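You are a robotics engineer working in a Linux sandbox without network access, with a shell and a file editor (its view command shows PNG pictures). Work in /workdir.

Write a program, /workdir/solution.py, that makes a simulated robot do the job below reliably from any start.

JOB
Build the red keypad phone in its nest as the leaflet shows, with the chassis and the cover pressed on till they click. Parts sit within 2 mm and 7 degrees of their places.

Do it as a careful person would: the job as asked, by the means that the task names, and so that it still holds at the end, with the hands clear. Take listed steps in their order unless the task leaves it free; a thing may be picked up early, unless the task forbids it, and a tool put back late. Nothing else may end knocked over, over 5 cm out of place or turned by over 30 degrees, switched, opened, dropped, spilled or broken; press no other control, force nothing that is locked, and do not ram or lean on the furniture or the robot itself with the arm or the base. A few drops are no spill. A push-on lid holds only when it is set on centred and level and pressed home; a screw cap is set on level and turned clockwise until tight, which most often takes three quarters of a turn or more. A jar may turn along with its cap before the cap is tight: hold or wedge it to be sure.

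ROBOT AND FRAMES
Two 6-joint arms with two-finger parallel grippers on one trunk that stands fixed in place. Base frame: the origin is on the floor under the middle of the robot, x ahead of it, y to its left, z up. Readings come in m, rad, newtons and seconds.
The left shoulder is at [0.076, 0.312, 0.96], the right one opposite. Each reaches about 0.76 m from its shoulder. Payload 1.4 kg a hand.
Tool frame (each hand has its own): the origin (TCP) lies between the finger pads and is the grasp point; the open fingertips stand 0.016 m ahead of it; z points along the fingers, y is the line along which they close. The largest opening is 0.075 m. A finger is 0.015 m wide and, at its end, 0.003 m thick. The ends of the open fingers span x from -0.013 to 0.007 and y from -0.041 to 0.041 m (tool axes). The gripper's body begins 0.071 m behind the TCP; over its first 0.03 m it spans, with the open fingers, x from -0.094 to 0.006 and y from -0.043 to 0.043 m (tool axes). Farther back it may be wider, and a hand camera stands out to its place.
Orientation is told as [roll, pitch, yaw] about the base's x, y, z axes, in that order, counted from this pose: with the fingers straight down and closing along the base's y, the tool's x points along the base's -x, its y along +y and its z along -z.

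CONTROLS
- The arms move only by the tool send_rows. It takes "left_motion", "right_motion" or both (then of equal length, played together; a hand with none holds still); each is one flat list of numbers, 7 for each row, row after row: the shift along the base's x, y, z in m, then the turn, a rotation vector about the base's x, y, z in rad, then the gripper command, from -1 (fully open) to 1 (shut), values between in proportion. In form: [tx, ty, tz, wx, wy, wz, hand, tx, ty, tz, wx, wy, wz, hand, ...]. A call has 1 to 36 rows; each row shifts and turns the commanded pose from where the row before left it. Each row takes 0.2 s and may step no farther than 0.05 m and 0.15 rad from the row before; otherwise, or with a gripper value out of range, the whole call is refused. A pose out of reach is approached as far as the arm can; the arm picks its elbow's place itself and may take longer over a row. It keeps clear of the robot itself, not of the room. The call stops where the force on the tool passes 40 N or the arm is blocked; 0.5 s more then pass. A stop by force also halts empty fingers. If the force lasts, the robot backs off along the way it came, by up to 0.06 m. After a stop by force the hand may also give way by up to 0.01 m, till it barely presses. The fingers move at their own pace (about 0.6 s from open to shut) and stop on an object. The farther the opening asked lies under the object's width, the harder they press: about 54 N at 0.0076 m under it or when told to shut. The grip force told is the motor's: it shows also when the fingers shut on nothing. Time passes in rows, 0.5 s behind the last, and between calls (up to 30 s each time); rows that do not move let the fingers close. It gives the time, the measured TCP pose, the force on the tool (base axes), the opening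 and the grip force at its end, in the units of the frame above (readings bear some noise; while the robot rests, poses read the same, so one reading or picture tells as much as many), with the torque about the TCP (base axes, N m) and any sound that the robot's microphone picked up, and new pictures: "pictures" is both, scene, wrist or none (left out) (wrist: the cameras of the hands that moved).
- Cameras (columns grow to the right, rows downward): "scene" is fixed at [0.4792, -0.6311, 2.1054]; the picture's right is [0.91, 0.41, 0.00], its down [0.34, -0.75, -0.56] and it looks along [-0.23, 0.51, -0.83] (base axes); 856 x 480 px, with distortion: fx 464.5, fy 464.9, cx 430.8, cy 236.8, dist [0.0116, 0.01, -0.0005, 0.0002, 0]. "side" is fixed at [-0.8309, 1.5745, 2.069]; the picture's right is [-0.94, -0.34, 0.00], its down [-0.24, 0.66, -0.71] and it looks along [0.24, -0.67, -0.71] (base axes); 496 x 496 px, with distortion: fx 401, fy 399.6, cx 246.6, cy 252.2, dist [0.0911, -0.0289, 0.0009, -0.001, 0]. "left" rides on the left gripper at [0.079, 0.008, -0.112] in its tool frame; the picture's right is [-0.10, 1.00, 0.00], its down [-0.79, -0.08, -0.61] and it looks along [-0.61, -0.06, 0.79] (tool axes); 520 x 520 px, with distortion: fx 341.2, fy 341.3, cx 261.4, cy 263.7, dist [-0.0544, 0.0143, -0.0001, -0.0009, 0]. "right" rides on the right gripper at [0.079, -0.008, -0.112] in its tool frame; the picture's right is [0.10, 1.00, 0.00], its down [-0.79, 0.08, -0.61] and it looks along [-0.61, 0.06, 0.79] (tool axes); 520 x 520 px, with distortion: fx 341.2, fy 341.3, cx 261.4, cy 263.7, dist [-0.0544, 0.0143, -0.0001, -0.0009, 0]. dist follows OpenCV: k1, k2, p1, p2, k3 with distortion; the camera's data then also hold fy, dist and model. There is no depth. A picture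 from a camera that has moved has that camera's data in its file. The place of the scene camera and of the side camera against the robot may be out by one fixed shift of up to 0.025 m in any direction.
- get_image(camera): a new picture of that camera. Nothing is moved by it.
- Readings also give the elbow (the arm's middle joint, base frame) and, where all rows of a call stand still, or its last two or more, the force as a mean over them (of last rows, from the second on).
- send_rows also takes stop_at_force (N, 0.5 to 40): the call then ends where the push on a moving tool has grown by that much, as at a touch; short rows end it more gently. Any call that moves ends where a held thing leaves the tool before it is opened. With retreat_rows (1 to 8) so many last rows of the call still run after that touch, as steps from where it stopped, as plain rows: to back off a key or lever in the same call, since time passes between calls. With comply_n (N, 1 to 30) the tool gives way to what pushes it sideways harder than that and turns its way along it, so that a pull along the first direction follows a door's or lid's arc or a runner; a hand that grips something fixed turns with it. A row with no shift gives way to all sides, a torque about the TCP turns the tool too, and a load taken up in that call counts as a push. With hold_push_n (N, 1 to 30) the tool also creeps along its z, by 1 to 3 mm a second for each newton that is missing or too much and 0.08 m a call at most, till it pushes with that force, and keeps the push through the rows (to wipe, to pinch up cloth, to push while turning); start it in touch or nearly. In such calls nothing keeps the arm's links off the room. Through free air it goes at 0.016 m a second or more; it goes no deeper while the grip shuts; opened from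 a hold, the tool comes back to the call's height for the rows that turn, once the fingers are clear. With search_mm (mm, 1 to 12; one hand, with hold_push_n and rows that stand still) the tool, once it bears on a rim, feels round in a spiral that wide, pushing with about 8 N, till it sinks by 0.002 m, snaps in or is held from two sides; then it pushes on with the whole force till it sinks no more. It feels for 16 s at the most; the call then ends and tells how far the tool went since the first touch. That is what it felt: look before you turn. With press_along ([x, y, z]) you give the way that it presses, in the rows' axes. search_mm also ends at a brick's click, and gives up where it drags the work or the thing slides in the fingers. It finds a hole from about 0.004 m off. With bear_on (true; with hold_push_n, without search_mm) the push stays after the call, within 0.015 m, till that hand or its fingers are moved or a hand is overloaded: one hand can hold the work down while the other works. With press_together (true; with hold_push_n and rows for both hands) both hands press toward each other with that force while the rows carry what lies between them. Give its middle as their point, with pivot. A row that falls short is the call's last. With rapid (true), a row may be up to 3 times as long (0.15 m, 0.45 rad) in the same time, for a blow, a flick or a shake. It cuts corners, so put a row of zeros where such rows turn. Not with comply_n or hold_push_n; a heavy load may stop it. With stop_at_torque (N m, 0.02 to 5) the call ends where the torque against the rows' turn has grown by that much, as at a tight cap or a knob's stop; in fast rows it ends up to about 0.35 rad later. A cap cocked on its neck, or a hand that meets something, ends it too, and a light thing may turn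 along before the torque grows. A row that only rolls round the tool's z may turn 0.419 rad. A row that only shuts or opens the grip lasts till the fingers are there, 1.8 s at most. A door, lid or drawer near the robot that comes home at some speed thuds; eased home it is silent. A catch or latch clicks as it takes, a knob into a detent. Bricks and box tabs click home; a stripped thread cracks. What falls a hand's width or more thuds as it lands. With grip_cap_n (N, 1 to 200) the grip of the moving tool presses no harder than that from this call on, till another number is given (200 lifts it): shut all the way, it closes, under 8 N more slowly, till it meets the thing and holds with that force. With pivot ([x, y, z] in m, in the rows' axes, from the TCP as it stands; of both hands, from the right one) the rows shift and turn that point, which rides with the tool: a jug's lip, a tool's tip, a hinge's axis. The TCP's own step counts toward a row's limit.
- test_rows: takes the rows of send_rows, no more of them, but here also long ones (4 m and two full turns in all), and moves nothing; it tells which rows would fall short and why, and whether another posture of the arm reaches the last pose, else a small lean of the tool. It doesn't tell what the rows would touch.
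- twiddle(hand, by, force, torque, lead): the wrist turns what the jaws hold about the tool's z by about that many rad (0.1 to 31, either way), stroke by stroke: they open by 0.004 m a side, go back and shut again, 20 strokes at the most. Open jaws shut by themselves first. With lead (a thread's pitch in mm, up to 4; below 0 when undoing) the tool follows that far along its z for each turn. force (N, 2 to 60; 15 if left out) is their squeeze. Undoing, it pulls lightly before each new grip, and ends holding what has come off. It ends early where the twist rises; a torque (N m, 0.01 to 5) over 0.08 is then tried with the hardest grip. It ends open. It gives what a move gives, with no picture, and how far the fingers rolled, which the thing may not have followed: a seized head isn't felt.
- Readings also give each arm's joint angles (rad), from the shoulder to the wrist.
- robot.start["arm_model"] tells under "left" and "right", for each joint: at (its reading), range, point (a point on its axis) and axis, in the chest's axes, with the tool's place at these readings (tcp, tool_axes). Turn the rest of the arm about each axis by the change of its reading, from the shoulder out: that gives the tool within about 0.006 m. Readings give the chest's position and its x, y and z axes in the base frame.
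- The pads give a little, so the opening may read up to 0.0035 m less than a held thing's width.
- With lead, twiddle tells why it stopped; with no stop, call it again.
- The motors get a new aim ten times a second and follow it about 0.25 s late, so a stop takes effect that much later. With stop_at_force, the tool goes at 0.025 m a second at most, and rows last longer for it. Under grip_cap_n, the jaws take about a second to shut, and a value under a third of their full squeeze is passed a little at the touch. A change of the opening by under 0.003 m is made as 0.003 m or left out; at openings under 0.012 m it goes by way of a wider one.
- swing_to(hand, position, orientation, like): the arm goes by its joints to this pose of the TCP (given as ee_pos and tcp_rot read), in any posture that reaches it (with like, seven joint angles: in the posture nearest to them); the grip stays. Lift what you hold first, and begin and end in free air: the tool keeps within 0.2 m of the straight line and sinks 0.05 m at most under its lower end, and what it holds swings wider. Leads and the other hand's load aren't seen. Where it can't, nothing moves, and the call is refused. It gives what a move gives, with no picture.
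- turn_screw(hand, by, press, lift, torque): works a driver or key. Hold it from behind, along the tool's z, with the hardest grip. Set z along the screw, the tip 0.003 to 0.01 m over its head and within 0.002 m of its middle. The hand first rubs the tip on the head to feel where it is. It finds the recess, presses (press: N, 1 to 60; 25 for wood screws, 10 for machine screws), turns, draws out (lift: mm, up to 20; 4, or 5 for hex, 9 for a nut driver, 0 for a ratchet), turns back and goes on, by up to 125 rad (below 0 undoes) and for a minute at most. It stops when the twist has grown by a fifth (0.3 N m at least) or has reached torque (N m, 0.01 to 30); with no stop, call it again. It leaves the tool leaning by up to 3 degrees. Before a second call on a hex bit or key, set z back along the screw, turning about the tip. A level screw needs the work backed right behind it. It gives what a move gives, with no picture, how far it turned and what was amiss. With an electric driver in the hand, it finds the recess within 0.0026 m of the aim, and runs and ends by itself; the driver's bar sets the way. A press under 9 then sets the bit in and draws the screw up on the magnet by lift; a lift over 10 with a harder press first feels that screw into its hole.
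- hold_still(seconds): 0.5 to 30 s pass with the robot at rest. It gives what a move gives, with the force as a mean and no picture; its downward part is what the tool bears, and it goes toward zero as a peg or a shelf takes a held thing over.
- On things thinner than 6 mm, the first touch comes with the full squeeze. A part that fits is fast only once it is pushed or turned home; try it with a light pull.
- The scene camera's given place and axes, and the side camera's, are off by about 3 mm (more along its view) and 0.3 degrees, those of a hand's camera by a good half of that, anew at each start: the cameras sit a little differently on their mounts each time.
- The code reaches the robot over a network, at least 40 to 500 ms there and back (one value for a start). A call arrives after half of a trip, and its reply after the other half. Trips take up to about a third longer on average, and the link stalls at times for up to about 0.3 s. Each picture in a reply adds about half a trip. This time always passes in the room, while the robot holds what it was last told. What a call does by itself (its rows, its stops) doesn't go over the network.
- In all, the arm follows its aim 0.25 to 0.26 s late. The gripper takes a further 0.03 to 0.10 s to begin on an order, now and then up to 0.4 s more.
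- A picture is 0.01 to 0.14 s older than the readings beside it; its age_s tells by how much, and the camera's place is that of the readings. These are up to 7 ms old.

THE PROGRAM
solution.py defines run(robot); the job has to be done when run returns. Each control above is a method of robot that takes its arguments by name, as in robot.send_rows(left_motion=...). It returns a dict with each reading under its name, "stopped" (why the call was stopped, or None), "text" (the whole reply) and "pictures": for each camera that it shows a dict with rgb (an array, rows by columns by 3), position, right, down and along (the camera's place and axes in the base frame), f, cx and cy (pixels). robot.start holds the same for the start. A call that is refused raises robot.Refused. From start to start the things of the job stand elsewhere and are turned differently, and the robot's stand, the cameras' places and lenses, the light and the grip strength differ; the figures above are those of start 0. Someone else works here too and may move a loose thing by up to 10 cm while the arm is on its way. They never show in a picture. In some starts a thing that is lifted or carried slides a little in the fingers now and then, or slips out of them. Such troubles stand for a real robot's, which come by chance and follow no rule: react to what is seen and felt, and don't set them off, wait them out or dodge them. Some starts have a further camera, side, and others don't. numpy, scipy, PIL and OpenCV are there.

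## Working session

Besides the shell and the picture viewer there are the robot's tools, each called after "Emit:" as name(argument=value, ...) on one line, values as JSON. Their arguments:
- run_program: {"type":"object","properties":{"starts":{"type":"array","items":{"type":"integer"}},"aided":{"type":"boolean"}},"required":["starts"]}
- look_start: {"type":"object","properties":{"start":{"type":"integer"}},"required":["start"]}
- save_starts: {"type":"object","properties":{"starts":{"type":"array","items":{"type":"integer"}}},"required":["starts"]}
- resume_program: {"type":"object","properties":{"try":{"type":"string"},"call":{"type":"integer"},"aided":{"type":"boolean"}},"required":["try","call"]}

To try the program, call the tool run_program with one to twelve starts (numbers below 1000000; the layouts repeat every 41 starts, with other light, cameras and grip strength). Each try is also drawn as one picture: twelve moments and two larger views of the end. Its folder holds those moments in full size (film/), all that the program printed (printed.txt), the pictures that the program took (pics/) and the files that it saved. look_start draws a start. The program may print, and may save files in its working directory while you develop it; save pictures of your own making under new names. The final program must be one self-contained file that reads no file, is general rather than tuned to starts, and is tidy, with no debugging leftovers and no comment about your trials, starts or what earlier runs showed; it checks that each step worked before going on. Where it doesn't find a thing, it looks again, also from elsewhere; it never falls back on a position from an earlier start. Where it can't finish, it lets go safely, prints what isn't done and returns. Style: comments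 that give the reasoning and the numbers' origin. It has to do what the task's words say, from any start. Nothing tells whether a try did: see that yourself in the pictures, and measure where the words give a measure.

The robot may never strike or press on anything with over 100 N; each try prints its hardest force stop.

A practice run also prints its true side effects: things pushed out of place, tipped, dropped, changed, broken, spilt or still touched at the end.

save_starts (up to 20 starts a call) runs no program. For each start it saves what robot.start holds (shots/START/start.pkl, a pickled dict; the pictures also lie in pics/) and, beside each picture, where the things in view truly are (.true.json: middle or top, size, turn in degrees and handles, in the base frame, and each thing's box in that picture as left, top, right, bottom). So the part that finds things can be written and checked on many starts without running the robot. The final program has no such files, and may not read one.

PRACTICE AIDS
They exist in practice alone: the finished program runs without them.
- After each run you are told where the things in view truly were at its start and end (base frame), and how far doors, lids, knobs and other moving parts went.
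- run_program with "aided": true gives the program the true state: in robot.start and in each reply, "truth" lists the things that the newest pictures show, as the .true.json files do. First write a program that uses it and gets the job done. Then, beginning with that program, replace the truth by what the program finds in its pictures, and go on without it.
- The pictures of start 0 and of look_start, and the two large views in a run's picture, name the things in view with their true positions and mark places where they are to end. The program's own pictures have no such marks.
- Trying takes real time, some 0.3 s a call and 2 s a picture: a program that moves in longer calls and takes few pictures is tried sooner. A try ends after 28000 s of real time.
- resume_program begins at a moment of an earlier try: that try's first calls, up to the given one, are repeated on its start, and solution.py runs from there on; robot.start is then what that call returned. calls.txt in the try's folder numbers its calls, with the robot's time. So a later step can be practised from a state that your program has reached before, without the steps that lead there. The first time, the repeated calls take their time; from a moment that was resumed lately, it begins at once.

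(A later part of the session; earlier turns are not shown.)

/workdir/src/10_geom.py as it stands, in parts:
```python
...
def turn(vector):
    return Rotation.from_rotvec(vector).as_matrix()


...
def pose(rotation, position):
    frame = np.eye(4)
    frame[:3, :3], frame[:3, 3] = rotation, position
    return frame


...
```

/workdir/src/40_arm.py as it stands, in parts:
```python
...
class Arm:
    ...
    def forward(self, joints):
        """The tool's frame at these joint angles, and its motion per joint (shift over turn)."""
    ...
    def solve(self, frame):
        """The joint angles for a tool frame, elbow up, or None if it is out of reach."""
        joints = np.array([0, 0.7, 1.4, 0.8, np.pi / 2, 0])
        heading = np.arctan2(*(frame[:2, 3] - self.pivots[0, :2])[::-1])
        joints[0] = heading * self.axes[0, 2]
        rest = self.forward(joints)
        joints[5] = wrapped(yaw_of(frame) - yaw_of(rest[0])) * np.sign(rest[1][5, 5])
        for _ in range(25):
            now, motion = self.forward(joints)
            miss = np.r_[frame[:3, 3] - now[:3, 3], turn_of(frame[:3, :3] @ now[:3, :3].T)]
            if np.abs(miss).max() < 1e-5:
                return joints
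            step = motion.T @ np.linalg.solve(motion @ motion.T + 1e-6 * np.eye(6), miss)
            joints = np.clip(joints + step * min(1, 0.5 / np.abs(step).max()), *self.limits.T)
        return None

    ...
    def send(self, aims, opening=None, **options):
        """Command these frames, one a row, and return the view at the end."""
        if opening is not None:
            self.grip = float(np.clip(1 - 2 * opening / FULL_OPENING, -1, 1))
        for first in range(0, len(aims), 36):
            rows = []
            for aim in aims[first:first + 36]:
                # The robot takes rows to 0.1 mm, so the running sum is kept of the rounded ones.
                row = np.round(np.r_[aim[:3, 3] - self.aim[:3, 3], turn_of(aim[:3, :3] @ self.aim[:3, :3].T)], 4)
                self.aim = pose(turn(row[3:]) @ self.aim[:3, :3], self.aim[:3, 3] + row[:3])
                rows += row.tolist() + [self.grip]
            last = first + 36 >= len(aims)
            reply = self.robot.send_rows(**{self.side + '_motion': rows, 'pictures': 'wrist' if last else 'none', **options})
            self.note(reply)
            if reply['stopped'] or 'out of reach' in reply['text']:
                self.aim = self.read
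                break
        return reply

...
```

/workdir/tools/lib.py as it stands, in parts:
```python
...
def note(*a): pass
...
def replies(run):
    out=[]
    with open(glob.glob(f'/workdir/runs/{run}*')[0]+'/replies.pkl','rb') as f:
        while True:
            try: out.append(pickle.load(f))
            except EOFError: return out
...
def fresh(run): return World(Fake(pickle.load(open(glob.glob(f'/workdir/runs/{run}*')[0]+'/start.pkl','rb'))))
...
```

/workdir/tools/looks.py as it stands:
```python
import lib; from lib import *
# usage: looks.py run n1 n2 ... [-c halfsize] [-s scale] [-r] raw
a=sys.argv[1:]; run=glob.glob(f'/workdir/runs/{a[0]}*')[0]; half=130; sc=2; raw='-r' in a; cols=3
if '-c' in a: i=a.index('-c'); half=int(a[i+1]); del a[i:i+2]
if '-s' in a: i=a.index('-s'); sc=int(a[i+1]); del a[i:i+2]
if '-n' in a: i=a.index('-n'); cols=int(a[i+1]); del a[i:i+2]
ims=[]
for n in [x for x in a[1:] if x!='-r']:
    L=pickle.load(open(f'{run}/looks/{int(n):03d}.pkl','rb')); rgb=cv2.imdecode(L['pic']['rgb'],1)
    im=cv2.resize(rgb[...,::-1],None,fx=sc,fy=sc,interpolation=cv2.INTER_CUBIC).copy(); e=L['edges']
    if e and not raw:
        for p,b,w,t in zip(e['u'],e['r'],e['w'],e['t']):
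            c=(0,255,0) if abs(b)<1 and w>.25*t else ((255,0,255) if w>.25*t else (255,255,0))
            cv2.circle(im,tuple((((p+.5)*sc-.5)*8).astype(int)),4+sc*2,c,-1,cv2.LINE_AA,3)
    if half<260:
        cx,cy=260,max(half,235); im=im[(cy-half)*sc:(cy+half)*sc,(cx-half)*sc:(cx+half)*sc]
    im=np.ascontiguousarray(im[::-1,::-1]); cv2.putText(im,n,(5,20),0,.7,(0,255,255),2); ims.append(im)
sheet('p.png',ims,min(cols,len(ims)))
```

View /workdir/view/p.png

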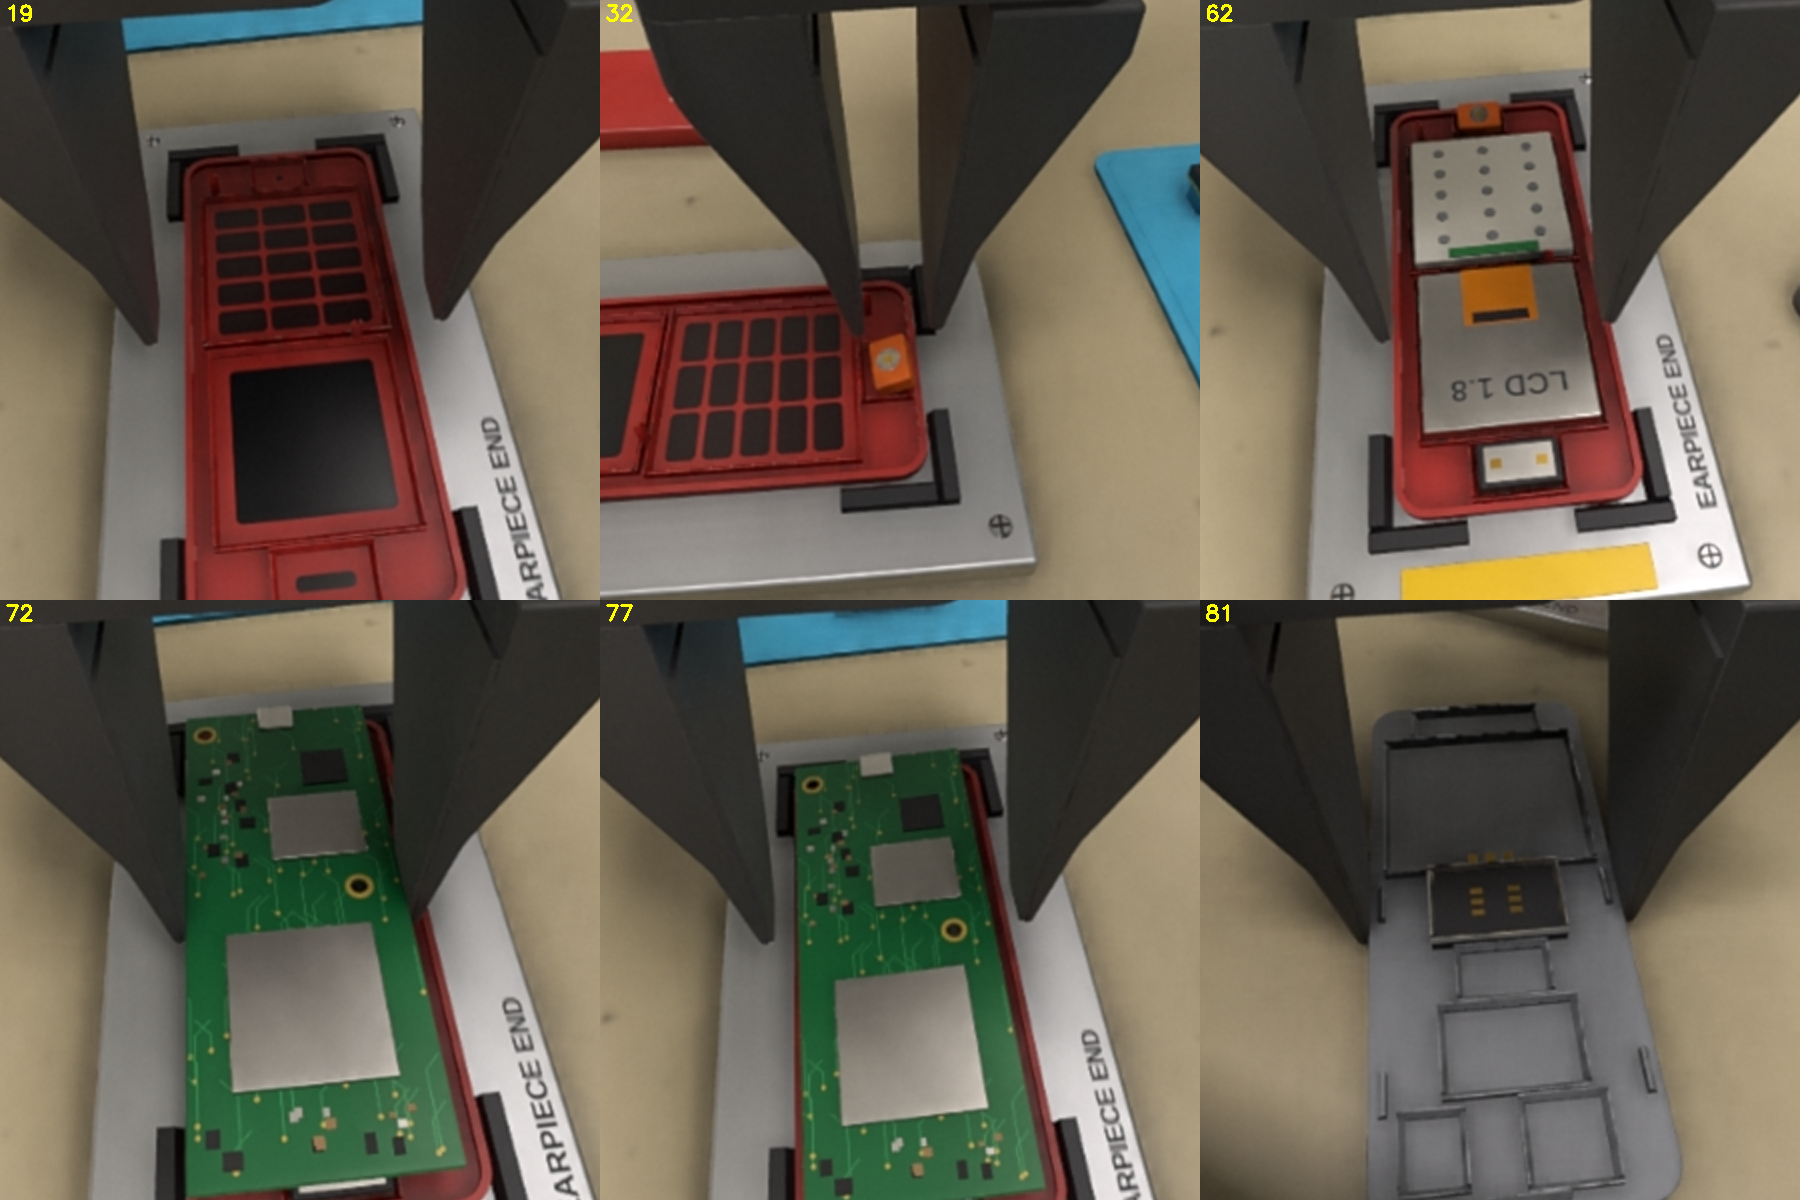

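```bash
cd /workdir && export OMP_NUM_THREADS=1 OPENBLAS_NUM_THREADS=1 && cat > tools/k1.py <<'E'
import lib; from lib import *
for run in ('010','011','012','015','016'):
    try: R=replies(run); W=fresh(run)
    except Exception as e: print(run,e); continue
    X=[];Y=[]
    for side,arm in W.arms.items():
        aim=arm.read
        for n,name,kw,o in R:
            if name!='send_rows' or side+'_motion' not in kw: continue
            for r in np.array(kw[side+'_motion']).reshape(-1,7): aim=pose(turn(r[3:6])@aim[:3,:3],aim[:3,3]+r[:3])
            arm.note(o)
            if o['stopped'] or 'out of reach' in o['text']: aim=arm.read; continue
            a,b=arm.solve(aim),arm.solve(arm.read)
            if a is None or b is None: continue
            J=arm.forward(b)[1]; X.append(a-b); Y.append(-J.T@np.r_[o[side+'_force'],o[side+'_torque']])
    X=np.array(X);Y=np.array(Y)
    print(run,len(X),'K',[round(np.polyfit(X[:,j],Y[:,j],1)[0],1) for j in range(6)],'corr',np.array([np.corrcoef(X[:,j],Y[:,j])[0,1] for j in range(6)]),'max',np.abs(X).max(0)*1e3, 'mean lag', X.mean(0)*1e3)
E
python tools/k1.py; ls runs/010* runs/011*; tail -30 runs/011_start4/printed.txt | cut -c1-220
```

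```text
010 [Errno 2] No such file or directory: '/workdir/runs/010_start7/replies.pkl'
011 [Errno 2] No such file or directory: '/workdir/runs/011_start4/replies.pkl'
012 61 K [np.float64(8.2), np.float64(46.6), np.float64(35.4), np.float64(-4.9), np.float64(3.4), np.float64(4.6)] corr [ 0.1   0.65  0.37 -0.08  0.14  0.28] max [ 8.25 27.7  21.38 26.77  9.55  7.73] mean lag [-0.3   3.16  2.73 -3.68  0.47  0.2 ]
015 150 K [np.float64(18.9), np.float64(19.8), np.float64(12.4), np.float64(7.1), np.float64(-2.0), np.float64(3.8)] corr [ 0.22  0.34  0.16  0.12 -0.07  0.21] max [ 7.45 23.06 24.56 23.03 10.28 11.72] mean lag [ 0.06  0.49  1.98 -2.45  0.56 -1.11]
016 49 K [np.float64(8.7), np.float64(40.1), np.float64(13.3), np.float64(4.0), np.float64(2.9), np.float64(3.1)] corr [0.18 0.52 0.22 0.12 0.31 0.24] max [11.7  28.41 31.57 70.55 25.22 20.98] mean lag [-3.71  1.82 -0.3  -3.98 -7.07 -4.41]
runs/010_start7:
calls.txt
film
film.png
log.pkl
pics
printed.txt
solution.py

runs/011_start4:
picstail: cannot open 'runs/011_start4/printed.txt' for reading: No such file or directory
```

```bash
cd /workdir && export OMP_NUM_THREADS=1 OPENBLAS_NUM_THREADS=1 && cut -c1-200 runs/010_start7/printed.txt | tail -40; cat tools/explib.py | head -60; cut -c1-200 runs/016_start45/printed.txt | grep touch; python - <<'E'
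import pickle
st=pickle.load(open('shots/4/start.pkl','rb')); print(st['arm_model']['left'])
E
```

```text
import numpy as np, pickle, os
from scipy.spatial.transform import Rotation as Rot
R0=np.diag([-1.,1,-1])
def rpy(r,p,y): return Rot.from_euler('xyz',[r,p,y]).as_matrix()@R0
def rv(w): return Rot.from_rotvec(w).as_matrix()
def ori(yaw,lean): return rpy(0,-np.radians(lean),np.radians(yaw))
class Kin:
    def __init__(s,start,side):
        m=start['arm_model'][side]; idx=[0,1,3,4,5,6]; s.idx=idx
        s.at=np.array(m['at'])[idx]; s.rng=np.array(m['range'])[idx]
        c=np.array(start['chest position'])
        s.pt=np.array(m['point'])[idx]+c; s.ax=np.array(m['axis'])[idx]; s.ax/=np.linalg.norm(s.ax,axis=1)[:,None]
        s.tcp=np.array(m['tcp'])+c; U,_,V=np.linalg.svd(np.array(m['tool_axes']).T); s.R=U@V
    def fk(s,q,jac=False):
        R=np.eye(3); t=np.zeros(3); A=[];P=[]
        for i in range(6):
            A.append(R@s.ax[i]); P.append(R@s.pt[i]+t)
            Ri=rv(s.ax[i]*(q[i]-s.at[i])); t=R@(s.pt[i]-Ri@s.pt[i])+t; R=R@Ri
        p=R@s.tcp+t
        if not jac: return p,R@s.R
        J=np.array([np.r_[np.cross(a,p-o),a] for a,o in zip(A,P)]).T
        return p,R@s.R,J,np.array(P)
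    def ik(s,p,R,q=None):
        q=s.at.copy() if q is None else np.array(q,float)
        for i in range(60):
            pp,RR,J,_=s.fk(q,True)
            e=np.r_[p-pp,Rot.from_matrix(R@RR.T).as_rotvec()]
            if np.abs(e).max()<1e-5: break
            dq=J.T@np.linalg.solve(J@J.T+1e-5*np.eye(6),e)
            q=np.clip(q+dq*min(1,0.4/np.abs(dq).max()),s.rng[:,0],s.rng[:,1])
        return q,np.abs(e).max()<1e-3
LOG=[]
class Arm:
    def __init__(s,robot,side):
        s.r=robot; s.side=side; s.last=robot.start; s.K=Kin(robot.start,side)
        s.p=np.array(robot.start[side+'_ee_pos']); s.R=rpy(*robot.start[side+'_tcp_rot']); s.g=-1
    def q(s): return np.array(s.last[s.side+'_joint angles'])[s.K.idx]
    def ok(s,p,R):
        q,ok=s.K.ik(np.array(p),R,[0,0.7,1.2,0.8,1.57,0]); return ok and q[2]>0.4
    def go(s,p,R,g=None,pics=None,step=0.03,tag='',rest=1,**kw):
        p=np.array(p,float)
        if not s.ok(p,R): print('skip',tag); return None
        if g is not None: s.g=g
        w=Rot.from_matrix(R@s.R.T).as_rotvec(); d=p-s.p
        n=int(max(1,np.ceil(np.linalg.norm(d)/step),np.ceil(np.linalg.norm(w)/0.12)))
        rows=(list(d/n)+list(w/n)+[s.g])*n+([0]*6+[s.g])*rest
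        if pics: kw['pictures']=pics
        o=s.r.send_rows(**{s.side+'_motion':[float(x) for x in rows]},**kw)
        s.p=p; s.R=R; s.last=o
        if 'out of reach' in o['text'] or o['stopped']:
            print('REACH/STOP',tag,o['stopped']); s.p=np.array(o[s.side+'_ee_pos']); s.R=rpy(*o[s.side+'_tcp_rot'])
        o['tag']=tag; o['side']=s.side; o['cmd']=(p,R); o['g']=s.g; LOG.append(o)
        return o
def truth(o,name): return [t for t in o['truth'] if t['name']==name][0]
[30|27|149] touch 0 0 0.00 tips [15.6 15.4 15.6 15.4] F [-4.5  4.3  3.4] lag [-0.7  0.6 -4.5]
[31|28|150] touch 0 0 0.00 tips [17.3 17.4 17.3 17.4] F [-1.8  2.3  3.5] lag [ -1.5   0.6 -10.8]
[34|30|156] touch 0 0 0.03 tips [19.9 19.6 19.9 19.7] F [-1.5  0.9  0.4] lag [ 1.1 -2.2 -0.1]
[35|31|157] touch 0 0 0.03 tips [18.5 18.5 19.2 19.2] F [ 0.9 -1.1  5.4] lag [-0.2 -1.0 -7.8]
[38|33|163] touch 20 0 0.03 tips [21.1 60.4 20.5 59.8] F [-1.7  0.6  3.3] lag [ 2.1 -0.2 -2.6]
[39|34|165] touch 20 0 0.03 tips [22.1 62.0 20.6 60.6] F [-1.1  0.1  7.2] lag [ 3.3 -1.2 -9.4]
[42|36|171] touch -15 0 0.03 tips [51.2 21.6 53.5 23.9] F [-1.0  1.7  2.5] lag [ 0.7  0.1 -3.8]
[43|37|172] touch -15 0 0.03 tips [52.5 22.6 53.6 23.7] F [-2.3  1.5  3.8] lag [ -0.5   2.0 -10.7]
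[46|39|182] touch 0 1 0.03 tips [19.1 17.8 21.7 20.4] F [-2.4  2.1  2.7] lag [ 3.1 -2.4 -3.7]
[47|40|184] touch 0 1 0.03 tips [18.7 17.3 19.8 18.3] F [-0.6  1.2  5.8] lag [  4.5  -3.3 -10.3]
[50|42|193] touch 35 1 0.03 tips [18.7 85.5 19.2 86.0] F [-1.4  0.8  2.9] lag [-0.2  1.2 -2.2]
[51|43|195] touch 35 1 0.03 tips [18.4 86.1 18.4 86.1] F [-1.6  0.3  6.4] lag [-2.0  0.5 -8.6]
{'at': [0.69202, 0.14172, 0.0, 1.54322, 1.46049, 1.56451, 0.68906], 'range': [[-2.58309, 3.01942], [-1.53589, 2.05949], [0.0, 0.0], [0.03491, 3.05433], [-1.53589, 1.53589], [0.03491, 3.10669], [-2.05949, 2.05949]], 'point': [[0.06, 0.3, -0.0409], [0.0754, 0.2872, 0.0], [0.0754, 0.2872, 0.0], [0.1041, 0.2634, 0.2614], [0.2968, 0.1037, 0.2931], [0.327, 0.0787, 0.2189], [0.2963, 0.1039, 0.1838]], 'axis': [[0.0, 0.0, -1.0], [0.6381, 0.7699, 0.0], [0.0, 0.0, 0.0], [0.6381, 0.7699, 0.0], [0.6381, 0.7699, 0.0], [0.7699, -0.6381, -0.0039], [0.0069, 0.0023, 1.0]], 'slides': [False, False, False, False, False, False, False], 'tcp': [0.2514, 0.1037, 0.0531], 'tool_axes': [[-1.0, 0.003, 0.0069], [0.003, 1.0, -0.0024], [-0.0069, -0.0023, -1.0]]}
```

```bash
cd /workdir && export OMP_NUM_THREADS=1 OPENBLAS_NUM_THREADS=1 && cut -c1-150 runs/013_start5/printed.txt | head -50; python - <<'E'
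import sys; sys.path.insert(0,'tools')
from lib import *
R=replies('015')
print([ (n,o['stopped']) for n,_,_,o in R if o.get('stopped')])
print(R[155][3]['text']); print(R[155][3].keys())
E
```

```text
[9|7|65] photo microphone 0 10 (np.float64(0.850887939717955), 284)
[10|8|71] photo microphone 1 0 (np.float64(0.966240263422466), 315)
[11|9|76] photo microphone 2 10 (np.float64(0.926224967647368), 334)
[13|10|86] photo earpiece 0 10 (np.float64(0.9226084957174866), 407)
[14|11|92] photo earpiece 1 0 (np.float64(0.954332036952411), 345)
[15|12|98] photo earpiece 2 10 (np.float64(0.9250049900731919), 282)
[16|13|107] photo keypad 0 10 (np.float64(0.9545776769828247), 461)
[17|14|113] photo keypad 1 0 (np.float64(0.9395582808059113), 456)
[18|15|119] photo keypad 2 10 (np.float64(0.9362796795097451), 542)
[20|16|129] photo display 0 10 (np.float64(0.9045290963471223), 524)
[21|17|134] photo display 1 0 (np.float64(0.9393846663528475), 458)
[22|18|140] photo display 2 10 (np.float64(0.9604554249474393), 505)
[23|19|149] photo main board 0 10 (np.float64(0.9082287118617781), 748)
[24|20|155] photo main board 1 0 (np.float64(0.963167653342296), 637)
[25|21|160] photo main board 2 10 (np.float64(0.9387785029034154), 989)
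[26|22|169] photo face shell 0 10 (np.float64(0.9662876140884145), 604)
[27|23|174] photo face shell 1 0 (np.float64(0.9717173981840721), 595)
[28|24|180] photo face shell 2 10 (np.float64(0.967322085927049), 758)
[30|25|194] photo camera 0 10 (np.float64(0.9347597892204283), 323)
[31|26|200] photo camera 1 0 (np.float64(0.9650252457504992), 311)
[32|27|206] photo camera 2 10 (np.float64(0.8195185481345846), 249)
[33|28|214] photo torch lamp 0 10 (np.float64(0.9096607684071255), 368)
[34|29|219] photo torch lamp 1 0 (np.float64(0.9062353039166168), 380)
[35|30|225] photo torch lamp 2 10 (np.float64(0.8192070072470782), 280)
[36|31|233] photo vibration motor 0 10 (np.float64(0.8465018199105365), 291)
[37|32|239] photo vibration motor 1 0 (np.float64(0.8704554600488498), 345)
[38|33|244] photo vibration motor 2 10 (np.float64(0.8455298330561986), 330)
solution.py:943: RuntimeWarning: Mean of empty slice.
  return pose(axes, [*-face[touching, :2].mean(0), lift])
numpy/_core/_methods.py:136: RuntimeWarning: invalid va
  ret = um.true_divide(
numpy/linalg/_linalg.py:2431: RuntimeWarning: invalid v
  r = _umath_linalg.det(a, signature=signature)
Traceback (most recent call last):
  File "solution.py", line 1122, in run
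    if arm.room(t) > 0.07 and arm.room(raised(t, 0.04)) > 0.07:
       ~~~~~~~~^^^
  File "solution.py", line 639, in room
    joints = self.solve(self.read_of(frame))
  File "solution.py", line 630, in solve
    miss = np.r_[frame[:3, 3] - now[:3, 3], turn_of(frame[:3, :3] @ now[:3, :3].T)]
                                            ~~~~~~~^^^^^^^^^^^^^^^^^^^^^^^^^^^^^^^
  File "solution.py", line 18, in turn_of
    return Rotation.from_matrix(matrix).as_rotvec()
           ~~~~~~~~~~~~~~~~~~~~^^^^^^^^
  File "scipy/spatial/transform/_rotation.pyx", line 1159, in scipy.spatial.transform._rotation.Rotation.from_matrix
[(156, 'stopped in row 12 (left hand): the held thing left the tool; the commanded pose is now the measured one')]
clock: 384.7
left_ee_pos: [0.276, 0.0205, 0.8191]
left_tcp_rot: [-0.005, 0.047, -0.195]
left_force: [1.7, -2.1, -1.9]
left_torque: [-0.02, 0.06, 0.0]
left_opening: 0.0309
left_grip_force: 0.1
left_joint angles: [0.824, 0.616, 0.0, 1.682, 0.878, 1.539, 0.628]
left_elbow: [0.1771, 0.173, 1.1751]
right_ee_pos: [0.2703, -0.3994, 0.9491]
right_tcp_rot: [-0.038, -0.014, 0.019]
right_force: [-0.2, -0.9, -0.2]
right_torque: [0.0, 0.03, 0.0]
right_opening: 0.075
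right_grip_force: 0.0
right_joint angles: [-0.351, -0.016, 0.0, 1.962, 1.168, 1.602, -0.37]
right_elbow: [0.075, -0.3049, 1.2242]
left joints allow a turn about the tool's z of: [2.793, -1.396]
chest position: [0.0, 0.0001, 0.9601]
chest axes: [[1.0, 0.0, 0.0], [0.0, 1.0, 0.0], [0.0, 0.0, 1.0]]
stopped in row 12 (left hand): the held thing left the tool; the commanded pose is now the measured one
dict_keys(['stopped', 'text', 'clock', 'left_ee_pos', 'left_tcp_rot', 'left_force', 'left_torque', 'left_opening', 'left_grip_force', 'left_joint angles', 'left_elbow', 'right_ee_pos', 'right_tcp_rot', 'right_force', 'right_torque', 'right_opening', 'right_grip_force', 'right_joint angles', 'right_elbow', "left joints allow a turn about the tool's z of", 'chest position', 'chest axes', 'stopped in row 12 (left hand)', 'truth'])
```

```bash
cd /workdir && cat tools/crops.py; cat tools/r2.py | head -70
```

```text
import lib; from lib import *
def crop(W,v,name,half=None,size=260,over=True,e=None):
    p=W[name]; c=v.project(apply(p.frame,[[0,0,p.shape.high[0,2]/2]]))[0]
    half=half or int(np.hypot(*p.shape.size[:2])*1000*1.15+6); sc=size/(2*half)
    M=np.array([[-sc,0,size/2+sc*c[0]],[0,-sc,size/2+sc*c[1]]])
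    im=cv2.warpAffine(v.rgb[...,::-1],M,(size,size),flags=cv2.INTER_CUBIC)
    im=(255*(im/255.)**0.8).astype(np.uint8)
    if over:
        e=e or Edges(v,W.known,[p]); e.search(2.5); u=v.pixels(e.in_camera())@M[:,:2].T+M[:,2]
        for a,b,w,t in zip(u,e.misses(),e.weight,e.trust):
            cv2.circle(im,tuple((a*8).astype(int)),10,(0,255,0) if abs(b)<.5 and w>.25*t else ((255,0,255) if w>.25*t else (255,255,0)),-1,cv2.LINE_AA,3)
    return im
SETS={'microphone':[('013',7),('013',8),('013',9)],'earpiece':[('013',10),('013',11),('013',12)],'keypad':[('013',13),('013',14),('013',15)],'display':[('013',16),('013',17),('013',18)],
'main board':[('013',19),('013',20),('013',21)],'face shell':[('013',22),('013',23),('013',24)],
'camera':[('013',25),('013',26),('013',27)],'torch lamp':[('014',9),('014',10),('014',11)],'vibration motor':[('014',12),('014',13),('014',14)],'test card':[('014',15),('014',16),('014',17)],
'loudspeaker':[('014',18),('014',19),('014',20)],'aerial':[('014',21),('014',22),('014',23)],'small battery':[('014',24),('014',25),('014',22)]}
if __name__=='__main__':
    ims=[]
    for name in SETS:
        if name.split()[-1][:3] not in sys.argv[1:]: continue
        for run,n in SETS[name]:
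            W,arm,v,L=look_at(run,n); ims.append(crop(W,v,name,over='-r' not in sys.argv))
    sheet('p.png',ims,6)
from refine import *
Z=[0,0,0,0,1,0]; S=[1,1,1,1,1,1]
refine([('016',n) for n in (12,13,14,17,18,19,20,21)]+[('015',n) for n in(78,79,80,81)]+[('014',26)],['chassis'],movable=[],show=20,refit=True,
  ties=[('chassis',12,j,Z) for j in range(13,18)]+[('chassis',3,j,S) for j in range(4,9)]+[('chassis',9,j,S) for j in (10,11)]+[('chassis',1,2,[1,1,1,1,0,0])])
ims=[]
for run,W,arm,v,tr in refine.data[:9]:
    e=Edges(v,W.known,tr); e.search(2); ims.append(draw(v,e,2,(110,60,410,330)))
sheet('p.png',ims[1:7],3)
m=lambda x,y:[x,y,1,1,1,1]
refine([('016',n) for n in (7,8,9,10,22,23,24,25,26,29,32,38)]+[('015',n) for n in (19,24,26,32,37,41,46,50)]+[('012',n) for n in(21,28,39,50,58)],['nest'],movable=['face shell'],free=[1e4]*3+[1e10,1e10,10],show=20,
  ties=[('nest',3,4,m(1,-1)),('nest',3,5,m(-1,1)),('nest',3,6,m(-1,-1)),('nest',7,8,m(1,-1)),('nest',7,9,m(-1,1)),('nest',7,10,m(-1,-1)),('nest',3,7,Z)])
refine([('016',15),('014',29),('014',31)],['battery cover'],movable=[])
```

```bash
cd /workdir && export OMP_NUM_THREADS=1 OPENBLAS_NUM_THREADS=1 && python tools/looks.py 014 15 16 17 24 -r -c 110 -s 3 -n 2
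```

```text
(no output)
```

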